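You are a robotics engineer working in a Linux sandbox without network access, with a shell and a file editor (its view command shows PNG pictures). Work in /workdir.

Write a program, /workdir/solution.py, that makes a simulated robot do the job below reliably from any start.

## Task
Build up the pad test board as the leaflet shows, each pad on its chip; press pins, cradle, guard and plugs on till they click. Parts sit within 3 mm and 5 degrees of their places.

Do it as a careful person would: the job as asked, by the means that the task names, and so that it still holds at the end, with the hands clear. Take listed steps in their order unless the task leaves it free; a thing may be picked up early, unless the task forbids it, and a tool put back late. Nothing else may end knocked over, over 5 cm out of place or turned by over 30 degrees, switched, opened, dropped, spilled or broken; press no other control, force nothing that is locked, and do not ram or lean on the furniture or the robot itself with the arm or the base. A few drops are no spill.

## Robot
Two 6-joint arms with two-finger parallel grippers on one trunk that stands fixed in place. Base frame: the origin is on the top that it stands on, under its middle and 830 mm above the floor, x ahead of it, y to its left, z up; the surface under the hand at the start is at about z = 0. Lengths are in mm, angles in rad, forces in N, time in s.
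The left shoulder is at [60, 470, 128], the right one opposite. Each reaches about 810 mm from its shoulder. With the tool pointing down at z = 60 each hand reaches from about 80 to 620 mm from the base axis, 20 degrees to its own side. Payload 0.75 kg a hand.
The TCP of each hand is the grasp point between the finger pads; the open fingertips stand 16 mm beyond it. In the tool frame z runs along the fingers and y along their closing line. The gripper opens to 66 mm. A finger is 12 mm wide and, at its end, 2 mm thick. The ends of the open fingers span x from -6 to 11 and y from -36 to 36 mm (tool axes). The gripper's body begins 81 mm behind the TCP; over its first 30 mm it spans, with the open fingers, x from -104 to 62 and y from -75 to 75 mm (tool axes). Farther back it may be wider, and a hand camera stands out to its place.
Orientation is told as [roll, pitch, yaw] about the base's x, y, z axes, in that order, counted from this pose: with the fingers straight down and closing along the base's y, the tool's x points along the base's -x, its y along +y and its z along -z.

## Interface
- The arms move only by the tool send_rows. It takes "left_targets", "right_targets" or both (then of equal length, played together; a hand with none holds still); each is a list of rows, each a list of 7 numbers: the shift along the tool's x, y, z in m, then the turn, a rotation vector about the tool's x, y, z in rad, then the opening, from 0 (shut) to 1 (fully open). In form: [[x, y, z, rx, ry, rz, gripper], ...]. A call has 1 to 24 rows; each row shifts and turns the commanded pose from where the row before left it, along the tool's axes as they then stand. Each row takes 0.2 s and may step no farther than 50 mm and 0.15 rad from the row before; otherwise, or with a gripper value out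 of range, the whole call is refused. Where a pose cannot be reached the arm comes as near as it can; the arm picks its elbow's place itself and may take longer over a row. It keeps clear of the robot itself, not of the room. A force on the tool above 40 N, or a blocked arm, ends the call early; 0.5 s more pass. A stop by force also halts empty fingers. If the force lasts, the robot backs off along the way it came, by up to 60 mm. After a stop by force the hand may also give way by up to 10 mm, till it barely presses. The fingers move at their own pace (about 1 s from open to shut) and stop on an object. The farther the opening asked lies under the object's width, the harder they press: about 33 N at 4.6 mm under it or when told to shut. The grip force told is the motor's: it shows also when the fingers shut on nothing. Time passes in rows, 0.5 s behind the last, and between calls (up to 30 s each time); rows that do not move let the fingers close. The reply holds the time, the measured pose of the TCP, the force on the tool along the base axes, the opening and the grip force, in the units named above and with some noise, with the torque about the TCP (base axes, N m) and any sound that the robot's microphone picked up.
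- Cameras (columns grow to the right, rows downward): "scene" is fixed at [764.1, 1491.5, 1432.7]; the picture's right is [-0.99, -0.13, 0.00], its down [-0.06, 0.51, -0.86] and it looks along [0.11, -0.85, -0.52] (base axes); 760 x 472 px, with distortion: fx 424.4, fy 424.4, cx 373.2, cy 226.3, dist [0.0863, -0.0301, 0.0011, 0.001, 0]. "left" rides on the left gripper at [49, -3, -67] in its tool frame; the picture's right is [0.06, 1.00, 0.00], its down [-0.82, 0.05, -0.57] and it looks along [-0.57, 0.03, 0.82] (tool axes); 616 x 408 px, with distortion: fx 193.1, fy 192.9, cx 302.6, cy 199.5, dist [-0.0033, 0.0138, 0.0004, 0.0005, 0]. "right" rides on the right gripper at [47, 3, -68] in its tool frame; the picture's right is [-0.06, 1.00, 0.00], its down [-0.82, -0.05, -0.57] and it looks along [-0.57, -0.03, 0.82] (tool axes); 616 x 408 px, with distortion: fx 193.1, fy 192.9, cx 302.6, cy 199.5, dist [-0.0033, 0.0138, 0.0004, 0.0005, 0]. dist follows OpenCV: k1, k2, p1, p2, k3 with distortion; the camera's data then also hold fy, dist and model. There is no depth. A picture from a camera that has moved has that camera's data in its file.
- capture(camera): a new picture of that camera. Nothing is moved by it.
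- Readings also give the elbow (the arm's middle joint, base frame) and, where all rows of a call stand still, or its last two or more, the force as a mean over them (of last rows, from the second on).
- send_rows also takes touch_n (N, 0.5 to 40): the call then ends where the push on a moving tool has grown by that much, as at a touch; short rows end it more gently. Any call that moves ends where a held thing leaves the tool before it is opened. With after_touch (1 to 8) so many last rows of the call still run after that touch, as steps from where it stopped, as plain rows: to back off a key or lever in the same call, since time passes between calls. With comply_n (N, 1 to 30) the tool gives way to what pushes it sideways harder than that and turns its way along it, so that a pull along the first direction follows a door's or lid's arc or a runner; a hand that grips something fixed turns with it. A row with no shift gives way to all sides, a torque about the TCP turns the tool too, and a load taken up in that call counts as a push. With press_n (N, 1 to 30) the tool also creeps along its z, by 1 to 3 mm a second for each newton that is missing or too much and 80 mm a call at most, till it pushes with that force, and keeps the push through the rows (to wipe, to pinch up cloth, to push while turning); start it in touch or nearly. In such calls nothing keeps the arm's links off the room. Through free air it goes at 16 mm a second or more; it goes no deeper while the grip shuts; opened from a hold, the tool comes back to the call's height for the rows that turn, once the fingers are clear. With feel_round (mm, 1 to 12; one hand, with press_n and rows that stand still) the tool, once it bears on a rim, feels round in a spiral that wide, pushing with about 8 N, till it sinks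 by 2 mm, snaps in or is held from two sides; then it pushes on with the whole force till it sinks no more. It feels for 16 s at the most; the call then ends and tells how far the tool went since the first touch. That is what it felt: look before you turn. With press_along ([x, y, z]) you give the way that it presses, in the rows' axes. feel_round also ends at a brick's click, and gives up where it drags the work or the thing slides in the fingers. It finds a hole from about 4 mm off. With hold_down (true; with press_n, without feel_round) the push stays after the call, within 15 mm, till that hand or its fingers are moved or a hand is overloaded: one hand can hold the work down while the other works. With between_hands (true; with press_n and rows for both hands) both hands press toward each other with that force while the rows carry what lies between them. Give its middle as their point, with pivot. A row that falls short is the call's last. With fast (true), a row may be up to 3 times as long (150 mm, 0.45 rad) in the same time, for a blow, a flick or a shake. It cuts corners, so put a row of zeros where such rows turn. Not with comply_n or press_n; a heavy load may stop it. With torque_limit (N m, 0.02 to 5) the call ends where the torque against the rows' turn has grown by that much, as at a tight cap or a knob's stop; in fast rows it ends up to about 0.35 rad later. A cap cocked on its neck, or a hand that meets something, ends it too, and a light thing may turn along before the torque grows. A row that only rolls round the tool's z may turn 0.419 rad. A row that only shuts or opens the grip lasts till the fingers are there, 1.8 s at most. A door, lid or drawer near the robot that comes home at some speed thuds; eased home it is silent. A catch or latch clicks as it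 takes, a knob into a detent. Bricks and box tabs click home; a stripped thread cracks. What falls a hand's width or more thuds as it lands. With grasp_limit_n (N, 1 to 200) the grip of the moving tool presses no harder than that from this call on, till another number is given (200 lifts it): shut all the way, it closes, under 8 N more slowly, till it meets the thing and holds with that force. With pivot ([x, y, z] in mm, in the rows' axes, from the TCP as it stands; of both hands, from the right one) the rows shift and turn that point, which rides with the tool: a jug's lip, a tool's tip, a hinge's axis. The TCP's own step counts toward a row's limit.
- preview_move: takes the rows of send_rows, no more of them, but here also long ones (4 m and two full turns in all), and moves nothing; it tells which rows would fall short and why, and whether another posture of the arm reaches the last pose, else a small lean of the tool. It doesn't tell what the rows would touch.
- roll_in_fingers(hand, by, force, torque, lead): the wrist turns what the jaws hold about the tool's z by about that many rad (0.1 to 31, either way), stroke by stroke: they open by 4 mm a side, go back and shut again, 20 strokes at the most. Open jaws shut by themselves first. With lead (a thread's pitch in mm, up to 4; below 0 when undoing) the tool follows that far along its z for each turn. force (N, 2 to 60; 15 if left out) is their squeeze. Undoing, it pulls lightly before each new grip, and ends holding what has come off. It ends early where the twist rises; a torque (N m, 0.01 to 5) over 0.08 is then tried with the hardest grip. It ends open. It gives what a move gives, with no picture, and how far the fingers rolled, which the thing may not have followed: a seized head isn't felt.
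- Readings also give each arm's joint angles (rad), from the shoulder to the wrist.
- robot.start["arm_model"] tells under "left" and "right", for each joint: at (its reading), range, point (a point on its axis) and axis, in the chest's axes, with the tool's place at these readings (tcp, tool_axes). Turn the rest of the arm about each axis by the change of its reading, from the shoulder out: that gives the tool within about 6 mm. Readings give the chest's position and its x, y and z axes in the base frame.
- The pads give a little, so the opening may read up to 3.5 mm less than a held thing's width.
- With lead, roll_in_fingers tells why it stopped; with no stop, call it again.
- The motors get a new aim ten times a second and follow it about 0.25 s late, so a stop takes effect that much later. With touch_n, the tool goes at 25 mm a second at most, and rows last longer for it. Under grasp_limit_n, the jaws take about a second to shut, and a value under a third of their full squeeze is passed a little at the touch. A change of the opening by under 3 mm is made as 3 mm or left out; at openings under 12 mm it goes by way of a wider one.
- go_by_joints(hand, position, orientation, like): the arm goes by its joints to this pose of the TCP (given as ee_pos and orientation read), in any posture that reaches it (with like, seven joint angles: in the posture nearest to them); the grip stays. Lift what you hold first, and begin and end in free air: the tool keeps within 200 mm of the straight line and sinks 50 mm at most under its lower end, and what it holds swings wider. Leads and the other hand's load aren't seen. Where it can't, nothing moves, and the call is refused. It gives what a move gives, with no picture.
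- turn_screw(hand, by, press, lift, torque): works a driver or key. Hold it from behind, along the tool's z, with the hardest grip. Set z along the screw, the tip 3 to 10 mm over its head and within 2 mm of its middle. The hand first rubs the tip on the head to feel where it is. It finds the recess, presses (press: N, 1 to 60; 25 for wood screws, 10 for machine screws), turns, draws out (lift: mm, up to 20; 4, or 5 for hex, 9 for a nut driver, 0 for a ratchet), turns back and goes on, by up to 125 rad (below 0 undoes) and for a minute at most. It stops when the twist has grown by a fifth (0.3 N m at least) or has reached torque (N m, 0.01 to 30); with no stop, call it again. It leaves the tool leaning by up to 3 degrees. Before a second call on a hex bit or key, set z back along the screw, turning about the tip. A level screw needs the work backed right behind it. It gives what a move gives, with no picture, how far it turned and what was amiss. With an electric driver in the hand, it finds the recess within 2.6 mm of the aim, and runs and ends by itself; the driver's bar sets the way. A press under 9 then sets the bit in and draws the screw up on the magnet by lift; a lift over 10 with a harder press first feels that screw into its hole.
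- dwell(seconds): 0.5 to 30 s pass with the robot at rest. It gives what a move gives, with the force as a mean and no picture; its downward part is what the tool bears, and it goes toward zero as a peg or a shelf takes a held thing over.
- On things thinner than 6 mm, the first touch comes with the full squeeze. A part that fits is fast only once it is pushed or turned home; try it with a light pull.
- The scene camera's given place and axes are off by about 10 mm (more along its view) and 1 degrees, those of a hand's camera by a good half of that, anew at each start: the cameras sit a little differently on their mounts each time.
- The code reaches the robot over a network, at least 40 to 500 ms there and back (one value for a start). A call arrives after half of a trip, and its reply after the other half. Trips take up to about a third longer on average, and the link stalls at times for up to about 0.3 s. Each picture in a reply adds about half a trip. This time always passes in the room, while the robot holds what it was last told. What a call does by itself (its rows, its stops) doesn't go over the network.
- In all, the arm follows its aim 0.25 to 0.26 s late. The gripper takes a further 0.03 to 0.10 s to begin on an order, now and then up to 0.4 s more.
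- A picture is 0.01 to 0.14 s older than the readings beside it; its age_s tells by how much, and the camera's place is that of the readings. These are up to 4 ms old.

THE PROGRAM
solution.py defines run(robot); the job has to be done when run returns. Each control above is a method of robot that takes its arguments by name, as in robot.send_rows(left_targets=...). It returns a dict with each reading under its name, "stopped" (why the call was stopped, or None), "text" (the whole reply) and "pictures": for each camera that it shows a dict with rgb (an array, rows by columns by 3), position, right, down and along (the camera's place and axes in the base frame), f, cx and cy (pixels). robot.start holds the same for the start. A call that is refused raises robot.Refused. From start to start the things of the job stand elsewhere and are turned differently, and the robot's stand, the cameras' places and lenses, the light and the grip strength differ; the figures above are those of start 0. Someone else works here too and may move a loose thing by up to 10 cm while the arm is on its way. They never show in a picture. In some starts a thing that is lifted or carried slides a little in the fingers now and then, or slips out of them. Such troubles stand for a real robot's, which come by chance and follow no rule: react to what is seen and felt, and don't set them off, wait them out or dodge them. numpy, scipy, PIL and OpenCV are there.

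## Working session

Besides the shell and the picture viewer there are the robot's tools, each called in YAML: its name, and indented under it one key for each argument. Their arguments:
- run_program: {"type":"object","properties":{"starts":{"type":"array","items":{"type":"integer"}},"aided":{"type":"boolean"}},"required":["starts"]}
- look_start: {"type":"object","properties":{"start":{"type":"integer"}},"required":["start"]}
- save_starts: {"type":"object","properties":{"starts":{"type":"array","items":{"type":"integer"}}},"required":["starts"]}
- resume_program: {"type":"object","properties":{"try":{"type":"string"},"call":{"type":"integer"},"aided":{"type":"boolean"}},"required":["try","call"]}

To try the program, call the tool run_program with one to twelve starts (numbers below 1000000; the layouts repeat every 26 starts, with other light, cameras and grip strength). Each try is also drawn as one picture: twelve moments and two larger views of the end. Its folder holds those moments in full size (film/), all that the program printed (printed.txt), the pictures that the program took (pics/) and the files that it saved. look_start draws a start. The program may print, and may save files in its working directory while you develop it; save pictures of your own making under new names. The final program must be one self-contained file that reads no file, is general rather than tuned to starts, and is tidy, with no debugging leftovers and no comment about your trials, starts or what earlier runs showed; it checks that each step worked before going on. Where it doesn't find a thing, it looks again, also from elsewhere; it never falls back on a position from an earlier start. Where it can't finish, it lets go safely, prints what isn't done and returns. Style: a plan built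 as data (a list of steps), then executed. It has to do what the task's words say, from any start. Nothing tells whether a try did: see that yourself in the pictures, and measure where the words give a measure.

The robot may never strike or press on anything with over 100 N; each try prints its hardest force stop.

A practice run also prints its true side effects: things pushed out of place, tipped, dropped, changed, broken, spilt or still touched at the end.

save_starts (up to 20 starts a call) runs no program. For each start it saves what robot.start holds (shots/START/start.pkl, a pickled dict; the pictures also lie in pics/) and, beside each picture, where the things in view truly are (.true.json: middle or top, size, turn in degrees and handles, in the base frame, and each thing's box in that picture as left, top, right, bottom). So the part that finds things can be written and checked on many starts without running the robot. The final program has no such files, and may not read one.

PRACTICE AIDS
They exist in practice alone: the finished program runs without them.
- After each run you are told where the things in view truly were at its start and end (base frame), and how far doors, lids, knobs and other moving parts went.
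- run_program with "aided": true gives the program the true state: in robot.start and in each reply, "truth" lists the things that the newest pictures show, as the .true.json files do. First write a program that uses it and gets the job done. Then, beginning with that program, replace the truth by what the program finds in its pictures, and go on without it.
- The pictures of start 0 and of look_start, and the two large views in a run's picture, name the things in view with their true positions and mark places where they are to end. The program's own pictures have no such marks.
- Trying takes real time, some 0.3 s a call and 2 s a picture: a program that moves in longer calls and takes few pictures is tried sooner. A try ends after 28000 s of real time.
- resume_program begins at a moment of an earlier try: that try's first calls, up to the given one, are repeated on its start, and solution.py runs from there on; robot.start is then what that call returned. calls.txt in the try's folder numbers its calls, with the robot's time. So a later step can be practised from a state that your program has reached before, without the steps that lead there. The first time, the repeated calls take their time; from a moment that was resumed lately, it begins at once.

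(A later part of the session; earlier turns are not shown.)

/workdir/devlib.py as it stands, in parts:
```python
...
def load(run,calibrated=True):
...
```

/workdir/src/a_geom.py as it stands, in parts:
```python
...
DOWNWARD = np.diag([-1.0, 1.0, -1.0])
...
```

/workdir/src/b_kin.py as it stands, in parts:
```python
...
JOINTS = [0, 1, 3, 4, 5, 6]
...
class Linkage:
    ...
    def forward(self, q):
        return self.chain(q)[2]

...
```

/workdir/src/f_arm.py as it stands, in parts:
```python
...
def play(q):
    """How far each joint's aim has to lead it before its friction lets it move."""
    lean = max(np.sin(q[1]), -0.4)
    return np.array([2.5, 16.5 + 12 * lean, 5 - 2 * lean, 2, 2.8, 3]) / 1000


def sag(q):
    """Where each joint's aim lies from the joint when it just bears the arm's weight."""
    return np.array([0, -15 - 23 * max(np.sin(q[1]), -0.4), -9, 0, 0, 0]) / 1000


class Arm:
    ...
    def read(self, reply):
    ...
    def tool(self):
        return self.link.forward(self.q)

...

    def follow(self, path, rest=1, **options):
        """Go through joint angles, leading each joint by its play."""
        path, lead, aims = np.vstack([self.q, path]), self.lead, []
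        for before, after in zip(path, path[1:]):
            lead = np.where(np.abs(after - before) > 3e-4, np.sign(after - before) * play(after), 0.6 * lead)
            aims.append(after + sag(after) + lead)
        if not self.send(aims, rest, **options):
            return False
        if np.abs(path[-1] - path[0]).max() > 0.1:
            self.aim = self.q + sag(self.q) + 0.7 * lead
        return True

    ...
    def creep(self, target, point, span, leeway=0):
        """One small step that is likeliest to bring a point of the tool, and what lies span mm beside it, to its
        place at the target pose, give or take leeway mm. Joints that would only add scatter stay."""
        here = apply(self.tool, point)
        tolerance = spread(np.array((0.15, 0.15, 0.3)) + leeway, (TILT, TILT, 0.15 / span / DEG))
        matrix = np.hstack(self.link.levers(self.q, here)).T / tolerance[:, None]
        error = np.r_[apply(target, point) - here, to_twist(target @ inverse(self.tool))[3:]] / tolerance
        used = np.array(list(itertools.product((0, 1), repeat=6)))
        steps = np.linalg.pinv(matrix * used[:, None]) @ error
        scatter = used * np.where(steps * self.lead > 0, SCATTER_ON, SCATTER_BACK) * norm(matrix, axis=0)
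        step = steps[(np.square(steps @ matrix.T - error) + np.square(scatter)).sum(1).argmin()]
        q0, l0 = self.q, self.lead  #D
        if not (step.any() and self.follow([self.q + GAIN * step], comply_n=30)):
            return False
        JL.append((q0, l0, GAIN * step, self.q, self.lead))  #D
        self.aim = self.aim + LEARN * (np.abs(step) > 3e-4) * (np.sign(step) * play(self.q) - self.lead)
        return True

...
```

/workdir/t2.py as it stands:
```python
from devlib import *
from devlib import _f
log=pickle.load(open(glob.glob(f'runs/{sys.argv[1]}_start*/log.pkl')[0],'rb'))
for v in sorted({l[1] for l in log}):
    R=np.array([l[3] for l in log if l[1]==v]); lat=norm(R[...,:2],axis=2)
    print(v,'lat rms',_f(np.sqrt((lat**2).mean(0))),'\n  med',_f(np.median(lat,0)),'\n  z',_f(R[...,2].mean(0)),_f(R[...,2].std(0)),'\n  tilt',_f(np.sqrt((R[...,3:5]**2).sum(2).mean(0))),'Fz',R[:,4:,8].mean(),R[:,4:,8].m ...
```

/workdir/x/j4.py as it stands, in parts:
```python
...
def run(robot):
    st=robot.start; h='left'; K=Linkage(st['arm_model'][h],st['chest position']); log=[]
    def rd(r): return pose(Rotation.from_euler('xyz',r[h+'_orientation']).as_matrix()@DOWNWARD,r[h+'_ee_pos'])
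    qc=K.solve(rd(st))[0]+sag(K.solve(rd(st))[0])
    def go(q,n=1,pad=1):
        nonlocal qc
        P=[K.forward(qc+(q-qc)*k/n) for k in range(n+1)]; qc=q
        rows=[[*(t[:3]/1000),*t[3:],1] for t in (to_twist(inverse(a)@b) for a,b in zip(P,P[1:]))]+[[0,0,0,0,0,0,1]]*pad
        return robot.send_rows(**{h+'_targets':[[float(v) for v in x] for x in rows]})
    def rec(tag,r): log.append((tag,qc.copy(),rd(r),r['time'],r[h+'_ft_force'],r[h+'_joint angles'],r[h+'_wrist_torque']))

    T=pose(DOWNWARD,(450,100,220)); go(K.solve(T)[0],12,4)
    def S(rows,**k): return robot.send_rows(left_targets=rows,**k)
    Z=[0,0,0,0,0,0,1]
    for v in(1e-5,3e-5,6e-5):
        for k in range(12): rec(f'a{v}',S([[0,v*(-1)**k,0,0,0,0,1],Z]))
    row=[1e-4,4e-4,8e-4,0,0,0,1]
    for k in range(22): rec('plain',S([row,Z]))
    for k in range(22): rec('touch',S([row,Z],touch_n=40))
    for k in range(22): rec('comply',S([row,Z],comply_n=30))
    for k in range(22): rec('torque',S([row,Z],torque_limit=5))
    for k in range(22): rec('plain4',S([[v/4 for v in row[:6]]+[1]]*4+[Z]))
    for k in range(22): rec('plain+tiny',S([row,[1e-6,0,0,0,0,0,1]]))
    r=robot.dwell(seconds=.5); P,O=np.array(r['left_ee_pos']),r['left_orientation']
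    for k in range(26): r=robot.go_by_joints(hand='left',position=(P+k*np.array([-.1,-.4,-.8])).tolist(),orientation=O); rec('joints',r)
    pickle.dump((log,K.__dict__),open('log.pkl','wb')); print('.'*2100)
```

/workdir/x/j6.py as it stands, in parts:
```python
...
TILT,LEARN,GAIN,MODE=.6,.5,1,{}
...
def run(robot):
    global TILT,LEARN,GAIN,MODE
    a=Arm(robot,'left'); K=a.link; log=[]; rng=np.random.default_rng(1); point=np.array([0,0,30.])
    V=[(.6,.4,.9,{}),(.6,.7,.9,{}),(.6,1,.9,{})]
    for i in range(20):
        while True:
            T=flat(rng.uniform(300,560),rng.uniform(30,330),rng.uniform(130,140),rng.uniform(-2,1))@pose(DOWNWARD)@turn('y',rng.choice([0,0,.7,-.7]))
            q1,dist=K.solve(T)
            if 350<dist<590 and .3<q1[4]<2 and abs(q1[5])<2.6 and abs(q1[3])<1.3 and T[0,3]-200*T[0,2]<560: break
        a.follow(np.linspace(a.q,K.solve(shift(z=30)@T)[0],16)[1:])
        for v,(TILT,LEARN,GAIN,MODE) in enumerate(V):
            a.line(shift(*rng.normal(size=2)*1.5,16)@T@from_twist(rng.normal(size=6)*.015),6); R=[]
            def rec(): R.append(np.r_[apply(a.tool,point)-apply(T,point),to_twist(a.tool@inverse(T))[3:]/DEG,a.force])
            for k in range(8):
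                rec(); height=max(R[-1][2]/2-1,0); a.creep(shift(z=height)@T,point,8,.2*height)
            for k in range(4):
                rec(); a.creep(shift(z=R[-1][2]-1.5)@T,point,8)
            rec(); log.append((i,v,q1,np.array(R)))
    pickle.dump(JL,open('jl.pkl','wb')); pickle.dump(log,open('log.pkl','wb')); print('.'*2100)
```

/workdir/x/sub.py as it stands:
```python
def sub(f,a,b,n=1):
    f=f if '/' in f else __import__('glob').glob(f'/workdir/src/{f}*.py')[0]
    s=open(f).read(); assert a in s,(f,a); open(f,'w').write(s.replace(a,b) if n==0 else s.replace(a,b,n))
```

```bash
cd /workdir; python t2.py 036; cat > t3.py <<'E'
import pickle,numpy as np
np.set_printoptions(linewidth=200,suppress=True,precision=2)
J=np.array(pickle.load(open('runs/036_start0/jl.pkl','rb')))*1e3
q0,l0,st,q1,l1=J.transpose(1,0,2)
for j in range(6):
    e=(q1-q0-st)[:,j]; s=st[:,j]; on=s*l0[:,j]>0; mv=np.abs(s)>.3; prev=np.r_[0,s[:-1]]
    o=f'{j} still {e[~mv].mean():.2f}/{(e*np.sign(l0[:,j]))[~mv].mean():.2f}±{e[~mv].std():.2f}'
    for n,m in(('cont',mv&(prev*s>.1)),('resume',mv&on&(np.abs(prev)<.3)),('back',mv&~on)):
        for lo,hi in((0,3),(3,8),(8,200)):
            k=m&(np.abs(s)>lo)&(np.abs(s)<=hi)
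            if k.sum()>4: x=e[k]*np.sign(s[k]); o+=f' | {n}{lo} n{k.sum()} {x.mean():.1f}±{x.std():.1f}'
    print(o)
E
python t3.py
```

```text
0 lat rms [2.39 1.82 1.19 0.97 0.79 0.75 0.54 0.54 0.76 0.68 0.66 0.66 0.71] 
  med [2.09 1.54 1.04 0.65 0.56 0.55 0.45 0.42 0.57 0.67 0.56 0.48 0.68] 
  z [16 8.39 4.05 1.73 0.02 -0.33 -0.39 -0.16 -0.32 -1.81 -2.89 -4.12 -5.79] [1.36 2.16 2.47 1.85 1.62 0.66 1.03 0.55 1.2 1.61 1.63 2.14 2.58] 
  tilt [1.11 0.5 0.39 0.43 0.48 0.54 0.6 0.63 0.67 0.75 0.76 0.79 0.88] Fz 0.8788888888888889 5.4
1 lat rms [2.49 1.31 0.88 0.64 0.53 0.85 0.84 0.6 0.68 0.93 0.86 0.77 0.82] 
  med [2.26 1.3 0.77 0.54 0.32 0.5 0.67 0.5 0.41 0.71 0.7 0.53 0.61] 
  z [16 8.75 3.73 1.47 -0.12 0.02 -0.34 -0.31 0.05 -0.72 -2.26 -3.51 -4.84] [2.32 2.3 2.09 2.15 1.82 1.09 1.33 0.85 1 1.37 1.84 2.49 2.32] 
  tilt [1.09 0.36 0.39 0.47 0.55 0.65 0.67 0.57 0.6 0.69 0.74 0.84 0.82] Fz 0.9872222222222221 6.0
2 lat rms [2.62 1.39 0.9 0.97 0.75 1.03 1.16 0.91 0.82 0.9 0.9 0.69 0.9] 
  med [2.31 0.97 0.71 0.83 0.74 0.62 0.85 0.75 0.67 0.54 0.68 0.55 0.7] 
  z [15 8.02 3.89 1.13 -0.53 -0.52 -0.33 0.27 -0.05 -0.93 -2.17 -3.75 -4.94] [2.41 2.89 1.97 1.48 1.71 1.31 0.9 1.47 1.06 1.57 2.1 2.09 1.58] 
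  tilt [1.14 0.41 0.34 0.53 0.67 0.76 0.85 0.85 0.8 1.01 1.02 1.09 1.15] Fz 0.75 5.7
0 still -0.02/0.21±0.75 | cont0 n127 0.3±1.3 | cont3 n17 -0.8±1.5 | cont8 n5 -2.1±1.8 | resume0 n72 -0.1±1.2 | resume3 n5 -2.1±1.6 | back0 n109 0.9±1.3 | back3 n29 0.3±1.7 | back8 n7 -0.3±1.3
1 still -0.18/0.29±1.18 | cont0 n61 0.4±2.7 | cont3 n97 -0.4±2.3 | cont8 n27 -0.4±3.1 | resume0 n53 1.2±3.5 | resume3 n37 0.6±3.1 | back8 n23 0.1±4.0
2 still 0.10/0.52±2.39 | cont0 n83 0.7±3.3 | cont3 n147 0.2±4.8 | cont8 n93 -0.5±6.2 | resume0 n42 0.6±2.4 | resume3 n32 -3.3±2.2 | resume8 n12 -4.4±8.0 | back3 n12 -0.1±3.7 | back8 n44 -1.4±6.5
3 still -0.04/0.23±2.05 | cont0 n40 0.7±4.0 | cont3 n32 -0.9±5.5 | cont8 n11 -2.2±6.6 | resume0 n30 -1.1±1.8 | resume3 n21 -1.1±2.7 | resume8 n16 -4.3±3.3 | back3 n15 -1.4±2.6 | back8 n25 -0.6±2.6
4 still -0.81/0.33±3.36 | cont0 n66 1.3±3.5 | cont3 n113 0.1±4.5 | cont8 n104 0.6±4.2 | resume0 n34 0.1±2.2 | resume3 n39 -1.5±4.3 | resume8 n19 -2.7±4.5 | back0 n14 1.0±4.1 | back3 n25 0.1±4.6 | back8 n40 1.6±4.6
5 still -0.02/0.18±2.67 | cont0 n89 0.9±3.2 | cont3 n73 1.4±6.4 | cont8 n19 0.5±5.3 | resume0 n41 0.2±2.6 | resume3 n30 -1.2±2.8 | resume8 n10 0.1±3.3 | back0 n33 -0.0±2.5 | back3 n60 1.9±5.4 | back8 n29 1.5±5.7
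```

```bash
cd /workdir; python - <<'E'
exec(open('x/sub.py').read())
sub('f_arm','''        if not (step.any() and self.follow([self.q + GAIN * step], comply_n=30)):
            return False
''','''        lead = np.where(np.abs(step) > 3e-4, np.sign(step) * play(self.q), 0.6 * self.lead)
        if not (step.any() and self.nudge(self.q + GAIN * step + sag(self.q) + lead)):
            return False
''')
sub('f_arm','''    def follow(self''','''    def nudge(self, aim):
        """Set the motors' aim a little way off by the joints, which is more exact than rows are."""
        self.aim, tool = aim, self.told.forward(aim)
        orientation = Rotation.from_matrix(tool[:3, :3] @ DOWNWARD).as_euler("xyz")
        self.read(self.robot.go_by_joints(hand=self.name, position=tool[:3, 3].tolist(), orientation=orientation.tolist(),
                                          like=self.reply[self.name + "_joint angles"]))
        self.early = self.q  #D
        self.read(self.robot.dwell(seconds=0.5))  #D
        return not self.reply["stopped"]

    def follow(self''')
sub('f_arm','JL.append((q0, l0, GAIN * step, self.q, self.lead))','JL.append((q0, l0, GAIN * step, self.q, self.lead, self.early, np.array(self.reply["left_joint angles"])[JOINTS]))')
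s=open('x/j6.py').read()
s=s.replace("V=[(.6,.4,.9,{}),(.6,.7,.9,{}),(.6,1,.9,{})]","V=[(.6,0,.9,{}),(.6,0,.6,{})]").replace('range(20)','range(22)')
open('x/j6.py','w').write(s)
E
cat src/a_geom.py src/b_kin.py src/f_arm.py x/j6.py > solution.py; sed -i 's/036/037/; s/q0,l0,st,q1,l1=/q0,l0,st,q1,l1,early,jr=/' t3.py
```

```text
(no output)
```

run_program:
  starts: [0]
  aided: true

```text
start 0: the program ran to its end; ended at 1119 s after 1121 calls; force stops 0; side effects: none; picture: runs/037_start0/film.png
truly, at the start (base frame, mm): pad test board middle [446.0, -15.0, 22.0], turned 18.0 degrees; gap pad middle [619.0, -188.0, 19.0], turned 135.0 degrees; gap pad middle [573.0, -142.0, 18.0], turned 135.0 degrees; gap pad middle [665.0, -233.0, 20.0], turned 135.0 degrees; heat sink middle [564.0, -242.0, 23.0], turned 135.0 degrees; cooling fan middle [269.0, 30.0, 18.0], turned 14.0 degrees; cooling fan middle [45.0, 150.0, 18.0], turned 79.0 degrees; push pin middle [702.0, -262.0, 14.0], turned -96.0 degrees; push pin middle [488.0, -246.0, 14.0], turned -108.0 degrees; push pin middle [427.0, -240.0, 14.0], turned -119.0 degrees; fan cradle middle [276.0, 121.0, 20.0], turned 139.0 degrees; fan guard middle [165.0, 245.0, 16.0], turned 159.0 degrees; sensor plug middle [346.0, 126.0, 14.0], turned -121.0 degrees; test board leaflet middle [199.0, -270.0, 133.0], turned 146.0 degrees; fan board middle [190.0, 122.0, 13.0], turned 139.0 degrees; heat sink board middle [573.0, -233.0, 13.0], turned 135.0 degrees
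truly, at the end (base frame, mm): pad test board middle [446.0, -15.0, 22.0], turned 18.0 degrees; gap pad middle [619.0, -188.0, 19.0], turned 135.0 degrees; gap pad middle [573.0, -142.0, 18.0], turned 135.0 degrees; gap pad middle [665.0, -233.0, 20.0], turned 135.0 degrees; heat sink middle [564.0, -242.0, 23.0], turned 135.0 degrees; cooling fan middle [269.0, 30.0, 18.0], turned 14.0 degrees; cooling fan middle [45.0, 150.0, 18.0], turned 79.0 degrees; push pin middle [702.0, -262.0, 14.0], turned -96.0 degrees; push pin middle [488.0, -246.0, 14.0], turned -108.0 degrees; push pin middle [427.0, -240.0, 14.0], turned -119.0 degrees; fan cradle middle [276.0, 121.0, 20.0], turned 139.0 degrees; fan guard middle [165.0, 245.0, 16.0], turned 159.0 degrees; sensor plug middle [346.0, 126.0, 14.0], turned -121.0 degrees; test board leaflet middle [199.0, -270.0, 133.0], turned 146.0 degrees; fan board middle [190.0, 122.0, 13.0], turned 139.0 degrees; heat sink board middle [573.0, -233.0, 13.0], turned 135.0 degrees
...................................................................................................................................................................................................................................................................................................................................................................................................................................................................................................................................................................................................................................................................................................................................................................................................................................................................................................................................................................................................................................................................................................................................................................................................................................................................................................................................................................................................................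.................................................................................................................................................................................................................................................................................................................................................................................................................................................................................................................................................................................................................................................................................................................................................................
```

```bash
cd /workdir; python t2.py 037; python t3.py
```

```text
0 lat rms [2.09 1.31 1.45 1.31 1.23 0.87 0.81 0.77 0.81 0.82 0.77 0.98 0.92] 
  med [1.6 1.23 1.38 1.26 1.09 0.79 0.7 0.67 0.78 0.61 0.62 1 0.86] 
  z [17 8.98 5.1 2.63 1.17 0.67 0.41 0.39 0.25 -1.24 -2.42 -3.71 -4.78] [1.59 2.18 2.22 1.86 1.55 1.47 1.31 1.26 1.27 1.73 2.21 2.9 3.27] 
  tilt [1.23 0.38 0.44 0.52 0.52 0.47 0.53 0.56 0.6 0.69 0.7 0.79 0.88] Fz 1.6904040404040404 5.1
1 lat rms [2.11 1.55 1.77 1.83 1.89 1.81 1.71 1.62 1.34 1.17 1.07 0.92 0.82] 
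  med [1.75 1.36 1.76 1.75 1.82 1.71 1.72 1.54 1.19 0.96 0.99 0.78 0.6] 
  z [16 12 8.68 6.58 5.17 3.98 2.9 2.39 1.34 0.52 -0.33 -1.49 -2.45] [1.42 1.48 1.83 2.15 2.1 2.21 2.53 2.39 1.58 1.96 2.58 3.08 3.48] 
  tilt [1.07 0.58 0.59 0.64 0.69 0.71 0.68 0.69 0.52 0.53 0.53 0.6 0.65] Fz 2.172727272727273 6.1
0 still -0.00/0.22±0.64 | cont0 n98 0.3±1.0 | cont3 n6 1.6±1.7 | resume0 n51 0.6±1.0 | back0 n83 0.3±1.1 | back3 n17 0.5±1.2
1 still -0.11/0.29±0.87 | cont0 n79 1.5±1.8 | cont3 n42 1.3±2.1 | cont8 n16 2.3±2.2 | resume0 n53 1.8±2.0 | resume3 n24 1.7±2.1 | back8 n11 2.2±1.7
2 still -0.25/0.16±1.26 | cont0 n106 -1.1±1.4 | cont3 n126 -2.8±2.2 | cont8 n135 -5.4±3.4 | resume0 n21 -0.8±1.6 | resume3 n14 -3.6±1.7 | back3 n5 -1.6±3.0 | back8 n20 -5.8±3.5
3 still 0.06/0.29±1.71 | cont0 n28 -0.5±2.5 | cont3 n46 -3.2±3.1 | cont8 n13 -3.0±4.0 | resume0 n11 -1.2±1.4 | resume3 n11 -1.4±1.9 | resume8 n7 0.3±3.8 | back3 n14 0.2±4.0 | back8 n14 -2.4±5.3
4 still -0.45/0.73±2.37 | cont0 n21 0.5±2.5 | cont3 n70 -1.0±3.1 | cont8 n71 -0.8±3.8 | resume0 n21 1.1±2.5 | resume3 n20 -0.1±2.7 | resume8 n24 -2.4±3.7 | back3 n16 1.1±2.8 | back8 n24 -0.9±4.2
5 still -0.07/0.63±2.21 | cont0 n95 0.4±2.6 | cont3 n61 -0.0±2.9 | cont8 n26 0.0±4.4 | resume0 n52 -0.4±1.8 | resume3 n10 -0.8±4.1 | resume8 n6 -1.6±2.7 | back0 n12 0.2±4.2 | back3 n24 1.1±3.8 | back8 n21 -0.7±5.4
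```

```bash
cd /workdir; ls; wc -l src/*.py x/*.py; cat build.sh
```

```text
build.sh
dev.py
devlib.py
lay.py
lib0.py
old
p1.py
p2.py
p3.py
p4.py
p5.py
p6.py
p7.py
pics
runs
shots
show.py
solution.py
src
start0
t.py
t2.py
t22.py
t24.py
t3.py
t4.py
v
vw.py
x
    91 src/a_geom.py
    73 src/b_kin.py
   107 src/c_shape.py
   164 src/d_shot.py
    98 src/e_parts.py
   111 src/e_qkinds.py
   138 src/f_arm.py
    99 src/g_calib.py
   176 src/h_bench.py
   138 src/i_plan.py
   173 src/j_scene.py
    91 src/k_grasp.py
    62 src/l_moves.py
   159 src/m_survey.py
    89 src/n_stock.py
   256 src/o_mount.py
    72 src/z_plan.py
   116 x/base.py
    21 x/dbg0.py
    57 x/dbg1.py
    12 x/e1.py
    23 x/j1.py
    36 x/j2.py
    25 x/j3.py
    28 x/j4.py
    31 x/j5.py
    27 x/j6.py
    13 x/k1.py
    17 x/m1.py
    18 x/m2.py
    20 x/m3.py
     9 x/m4.py
    79 x/s1.py
     3 x/sub.py
  2632 total
#!/bin/sh
# build.sh            : final solution.py (lines marked #D stripped)
# build.sh d [run step [last]] : debug build, optionally resuming from runs/<run>/state_<step>.pkl
cd /workdir
if [ "$1" = d ]; then
  R=None; [ -n "$2" ] && R="('$2',$3,${4:-99})"
  { cat x/dbg0.py; echo "RESUME=$R; QUIET=${QUIET:-1}"; cat src/*.py x/dbg1.py $EXTRA; } > solution.py
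else
  cat src/*.py | grep -v '#D$' > solution.py
fi
python -c "import ast;ast.parse(open('/workdir/solution.py').read())"
```

```bash
cd /workdir; cat src/a_geom.py src/b_kin.py src/f_arm.py
```

```text
import copy
import itertools
from collections import namedtuple

import cv2
import numpy as np
from scipy import ndimage
from scipy.optimize import least_squares
from scipy.spatial import Delaunay
from scipy.spatial.transform import Rotation

# ---------------------------------------------------------------- geometry
# Lengths are in mm. A pose is a 4 x 4 matrix, a twist is a shift and a rotation vector.

UP = np.array([0.0, 0.0, 1.0])
DOWNWARD = np.diag([-1.0, 1.0, -1.0])
DEG = np.pi / 180
norm = np.linalg.norm


def unit(v):
    return v / np.maximum(norm(v, axis=-1, keepdims=True), 1e-12)


def pose(rotation=np.eye(3), position=(0, 0, 0)):
    result = np.eye(4)
    result[:3, :3], result[:3, 3] = rotation, position
    return result


def shift(x=0.0, y=0.0, z=0.0):
    return pose(position=(x, y, z))


def rotvec(vector):
    return cv2.Rodrigues(np.array(vector, float))[0]


def turn(axis, angle):
    return pose(rotvec(np.eye(3)["xyz".index(axis)] * angle))


def inverse(t):
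    return pose(t[:3, :3].T, -t[:3, :3].T @ t[:3, 3])


def from_twist(twist):
    return pose(rotvec(twist[3:6]), twist[:3])


def to_twist(t):
    return np.concatenate([t[..., :3, 3], Rotation.from_matrix(t[..., :3, :3]).as_rotvec()], -1)


def apply(t, points):
    return np.asarray(points, float) @ t[:3, :3].T + t[:3, 3]


def heading(t):
    return np.arctan2(t[1, 0], t[0, 0])


def flat(x, y, z, yaw):
    return shift(x, y, z) @ turn("z", yaw)


def wrap(angle):
    return (angle + np.pi) % (2 * np.pi) - np.pi


def ramp(value, low, high):
    return np.clip((value - low) / (high - low), 0, 1)


def spread(millimetres, degrees):
    """Standard deviations of a twist; each argument is one number or one for each axis."""
    return np.r_[np.ones(3) * millimetres, np.ones(3) * degrees * DEG]


def lattice(*spans):
    """Points on a grid; each span is (from, to, count)."""
    return np.stack(np.meshgrid(*(np.linspace(*span) for span in spans)), -1).reshape(-1, len(spans))


def between(start, end, pace):
    """Poses on the straight way from start to end, without the first."""
    rotation = to_twist(inverse(start) @ end)[3:]
    way = end[:3, 3] - start[:3, 3]
    count = int(max(norm(way) / pace, norm(rotation) * 250 / pace)) + 1
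    return np.array([pose(start[:3, :3] @ rotvec(rotation * share), start[:3, 3] + way * share)
                     for share in np.arange(1, count + 1) / count])


# ---------------------------------------------------------------- arm kinematics

JOINTS = [0, 1, 3, 4, 5, 6]


def spin(axis, angles):
    """Rotation matrices about the y or z axis for an array of angles."""
    cos, sin = np.cos(angles), np.sin(angles)
    result = np.zeros(np.shape(angles) + (3, 3))
    i, j, k = (0, 1, 2) if axis == "z" else (2, 0, 1)
    result[..., i, i], result[..., j, j], result[..., k, k] = cos, cos, 1
    result[..., j, i], result[..., i, j] = sin, -sin
    return result


class Linkage:
    """The geometry of one arm: turret, shoulder, elbow and a wrist whose three axes meet.

    Joint angles are those that the motors read; stand, offsets and tip tell how the real arm differs."""

    def __init__(self, model, chest):
        points, angles = np.array(model["point"]), np.array(model["at"])
        self.side = np.sign(model["axis"][0][2])
        self.stand = shift(*points[1][:2], points[1, 2] + chest[2])
        self.limits = np.array(model["range"])[JOINTS]
        self.upper, self.fore = norm(points[3] - points[1]), norm(points[5] - points[3])
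        self.hand = norm(np.array(model["tcp"]) - points[5]) * UP
        self.offsets, self.tip = np.zeros(6), np.zeros(3)
        outward = (np.cos(angles[0]), self.side * np.sin(angles[0]), 0)
        self.crook = np.arctan2((points[3] - points[1]) @ outward, points[3, 2] - points[1, 2]) - angles[1]

    def chain(self, q):
        """Elbow, wrist, tool pose and the six joint axes for joint angles q (..., 6)."""
        q = q + self.offsets
        turret = self.stand[:3, :3] @ spin("z", self.side * q[..., 0])
        elbow = self.stand[:3, 3] + self.upper * (turret @ spin("y", q[..., 1] + self.crook))[..., 2]
        fore = turret @ spin("y", q[..., 1] + q[..., 2]) @ spin("z", self.side * q[..., 3])
        wrist = elbow + self.fore * fore[..., 2]
        tool = np.zeros(q.shape[:-1] + (4, 4))
        tool[..., :3, :3] = fore @ spin("y", q[..., 4]) @ spin("z", self.side * q[..., 5])
        tool[..., :3, 3], tool[..., 3, 3] = wrist + tool[..., :3, :3] @ (self.hand + self.tip), 1
        axes = [self.side * turret[..., 2], turret[..., 1], turret[..., 1],
                self.side * fore[..., 2], fore[..., 1], self.side * tool[..., :3, 2]]
        return elbow, wrist, tool, np.stack(axes, -2)

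    def forward(self, q):
        return self.chain(q)[2]

    def levers(self, q, point):
        """How a point that rides with the hand moves with each joint, and the joints' axes."""
        elbow, wrist, _, axes = self.chain(q)
        shoulder = np.broadcast_to(self.stand[:3, 3], elbow.shape)
        pivots = np.stack([shoulder, shoulder, elbow, wrist, wrist, wrist], -2)
        return np.cross(axes, np.asarray(point)[..., None, :] - pivots), axes

    def solve(self, tool):
        """Joint angles (elbow up, wrist bent forward) for tool poses, and the wrist's distance."""
        tool = inverse(self.stand) @ tool
        reach = tool[..., :3, 3] - tool[..., :3, :3] @ (self.hand + self.tip)
        distance, outward = norm(reach, axis=-1), norm(reach[..., :2], axis=-1)
        azimuth = np.arctan2(reach[..., 1], reach[..., 0])
        cosine = (distance ** 2 - self.upper ** 2 - self.fore ** 2) / (2 * self.upper * self.fore)
        bend = np.arccos(np.clip(cosine, -1, 1))
        lean = np.arctan2(outward, reach[..., 2])
        lean = lean - np.arctan2(self.fore * np.sin(bend), self.upper + self.fore * np.cos(bend))
        rest = np.swapaxes(spin("z", azimuth) @ spin("y", lean + bend), -1, -2) @ tool[..., :3, :3]
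        q = np.stack([self.side * azimuth, lean - self.crook, bend + self.crook,
                      self.side * np.arctan2(rest[..., 1, 2], rest[..., 0, 2]),
                      np.arccos(np.clip(rest[..., 2, 2], -1, 1)),
                      self.side * np.arctan2(rest[..., 2, 1], -rest[..., 2, 0])], -1)
        return q - self.offsets, distance


# ---------------------------------------------------------------- arm control

OPEN = 66.0
STIFFNESS = np.array([160, 220, 250, 55, 115, 15]) * 1000
# How far a small step of each joint may miss (rad) when it goes on the way it went, and when it turns back.
SCATTER_ON = np.array([0.3, 0.7, 0.5, 1.2, 0.9, 1.5]) / 1000
SCATTER_BACK = np.array([0.6, 4.0, 1.5, 2.0, 1.5, 2.5]) / 1000


def play(q):
    """How far each joint's aim has to lead it before its friction lets it move."""
    lean = max(np.sin(q[1]), -0.4)
    return np.array([2.5, 16.5 + 12 * lean, 5 - 2 * lean, 2, 2.8, 3]) / 1000


def sag(q):
    """Where each joint's aim lies from the joint when it just bears the arm's weight."""
    return np.array([0, -15 - 23 * max(np.sin(q[1]), -0.4), -9, 0, 0, 0]) / 1000


class Arm:
    """One arm: what it reads, what its motors aim at, and how both differ from the truth."""

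    def __init__(self, robot, name):
        self.robot, self.name = robot, name
        self.told = Linkage(robot.start["arm_model"][name], robot.start["chest position"])
        self.link, self.width, self.load, self.clicks = copy.copy(self.told), OPEN, None, 0
        self.mount = inverse(self.read(robot.start)) @ camera_pose(robot.start["pictures"][name])
        self.lens, self.aim = self.mount, self.q + sag(self.q)

    def read(self, reply):
        orientation = Rotation.from_euler("xyz", reply[self.name + "_orientation"]).as_matrix()
        tool = pose(orientation @ DOWNWARD, reply[self.name + "_ee_pos"])
        self.q = self.told.solve(tool)[0]
        self.opening = reply[self.name + "_opening"]
        self.force = np.array(reply[self.name + "_ft_force"])
        self.reply = reply
        self.clicks += "snap" in reply["text"] or "click" in reply["text"]
        heard(self, reply)  #D
        return tool

    @property
    def tool(self):
        return self.link.forward(self.q)

    @property
    def lead(self):
        """How far each joint's aim lies ahead of it, against friction or against what the tool touches."""
        return self.aim - self.q - sag(self.q)

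    def send(self, aims, rest=1, **options):
        """Take the motors' aim through these joint angles, then rest; False if it was cut short."""
        steps = []
        for aim in aims:
            for count in itertools.count(1):
                poses = self.told.forward(np.linspace(self.aim, aim, count + 1))
                moves = np.array([to_twist(inverse(a) @ b) for a, b in zip(poses, poses[1:])])
                if norm(moves[:, :3], axis=1).max() < 48 and norm(moves[:, 3:], axis=1).max() < 0.145:
                    break
            steps.extend(moves)
            self.aim = aim
        rows = [[*(step[:3] / 1000).tolist(), *step[3:].tolist(), float(self.width / OPEN)]
                for step in steps + [np.zeros(6)] * rest]
        for first in range(0, len(rows), 24):
            self.read(self.robot.send_rows(**{self.name + "_targets": rows[first:first + 24]}, **options))
            if self.reply["stopped"] or "out of reach" in self.reply["text"]:
                self.aim = self.q + (0 if self.reply["stopped"] else sag(self.q))
                return False
        return True

    def nudge(self, aim):
        """Set the motors' aim a little way off by the joints, which is more exact than rows are."""
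        self.aim, tool = aim, self.told.forward(aim)
        orientation = Rotation.from_matrix(tool[:3, :3] @ DOWNWARD).as_euler("xyz")
        self.read(self.robot.go_by_joints(hand=self.name, position=tool[:3, 3].tolist(), orientation=orientation.tolist(),
                                          like=self.reply[self.name + "_joint angles"]))
        self.early = self.q  #D
        self.read(self.robot.dwell(seconds=0.5))  #D
        return not self.reply["stopped"]

    def follow(self, path, rest=1, **options):
        """Go through joint angles, leading each joint by its play."""
        path, lead, aims = np.vstack([self.q, path]), self.lead, []
        for before, after in zip(path, path[1:]):
            lead = np.where(np.abs(after - before) > 3e-4, np.sign(after - before) * play(after), 0.6 * lead)
            aims.append(after + sag(after) + lead)
        if not self.send(aims, rest, **options):
            return False
        if np.abs(path[-1] - path[0]).max() > 0.1:
            self.aim = self.q + sag(self.q) + 0.7 * lead
        return True

    def line(self, target, pace=25.0):
        """Move the tool straight to a pose, by pace mm a row."""
        return self.follow(self.link.solve(between(self.tool, target, pace))[0])

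    def creep(self, target, point, span, leeway=0):
        """One small step that is likeliest to bring a point of the tool, and what lies span mm beside it, to its
        place at the target pose, give or take leeway mm. Joints that would only add scatter stay."""
        here = apply(self.tool, point)
        tolerance = spread(np.array((0.15, 0.15, 0.3)) + leeway, (TILT, TILT, 0.15 / span / DEG))
        matrix = np.hstack(self.link.levers(self.q, here)).T / tolerance[:, None]
        error = np.r_[apply(target, point) - here, to_twist(target @ inverse(self.tool))[3:]] / tolerance
        used = np.array(list(itertools.product((0, 1), repeat=6)))
        steps = np.linalg.pinv(matrix * used[:, None]) @ error
        scatter = used * np.where(steps * self.lead > 0, SCATTER_ON, SCATTER_BACK) * norm(matrix, axis=0)
        step = steps[(np.square(steps @ matrix.T - error) + np.square(scatter)).sum(1).argmin()]
        q0, l0 = self.q, self.lead  #D
        lead = np.where(np.abs(step) > 3e-4, np.sign(step) * play(self.q), 0.6 * self.lead)
        if not (step.any() and self.nudge(self.q + GAIN * step + sag(self.q) + lead)):
            return False
        JL.append((q0, l0, GAIN * step, self.q, self.lead, self.early, np.array(self.reply["left_joint angles"])[JOINTS]))  #D
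        self.aim = self.aim + LEARN * (np.abs(step) > 3e-4) * (np.sign(step) * play(self.q) - self.lead)
        return True

    def settle(self, target, point, span=8, across=0.3, tries=9):
        """Glide down to a pose in ever shorter steps, till a point of the tool is within across mm of its place."""
        for _ in range(tries):
            error = apply(target, point) - apply(self.tool, point)
            yaw = to_twist(target @ inverse(self.tool))[5]
            trace(self, "settle", error, to_twist(target @ inverse(self.tool))[3:] / DEG, 1000 * self.lead, self.force)  #D
            if abs(error[2]) < 0.8 and np.hypot(norm(error[:2]), span * yaw) < across:
                return True
            height = max(-error[2] / 2 - 1, 0)
            if self.force[2] > 16 or not self.creep(shift(z=height) @ target, point, span, 0.2 * height):
                break
        return False

    def grip(self, width, **options):
        self.width = np.clip(width, 0, OPEN)
        return self.send([], **options)

    def look(self):
        self.read(self.robot.dwell(seconds=0.5))
        picture = self.robot.capture(camera=self.name)["pictures"][self.name]
        return Shot(picture, self, self.told.solve(camera_pose(picture) @ inverse(self.mount))[0])
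```

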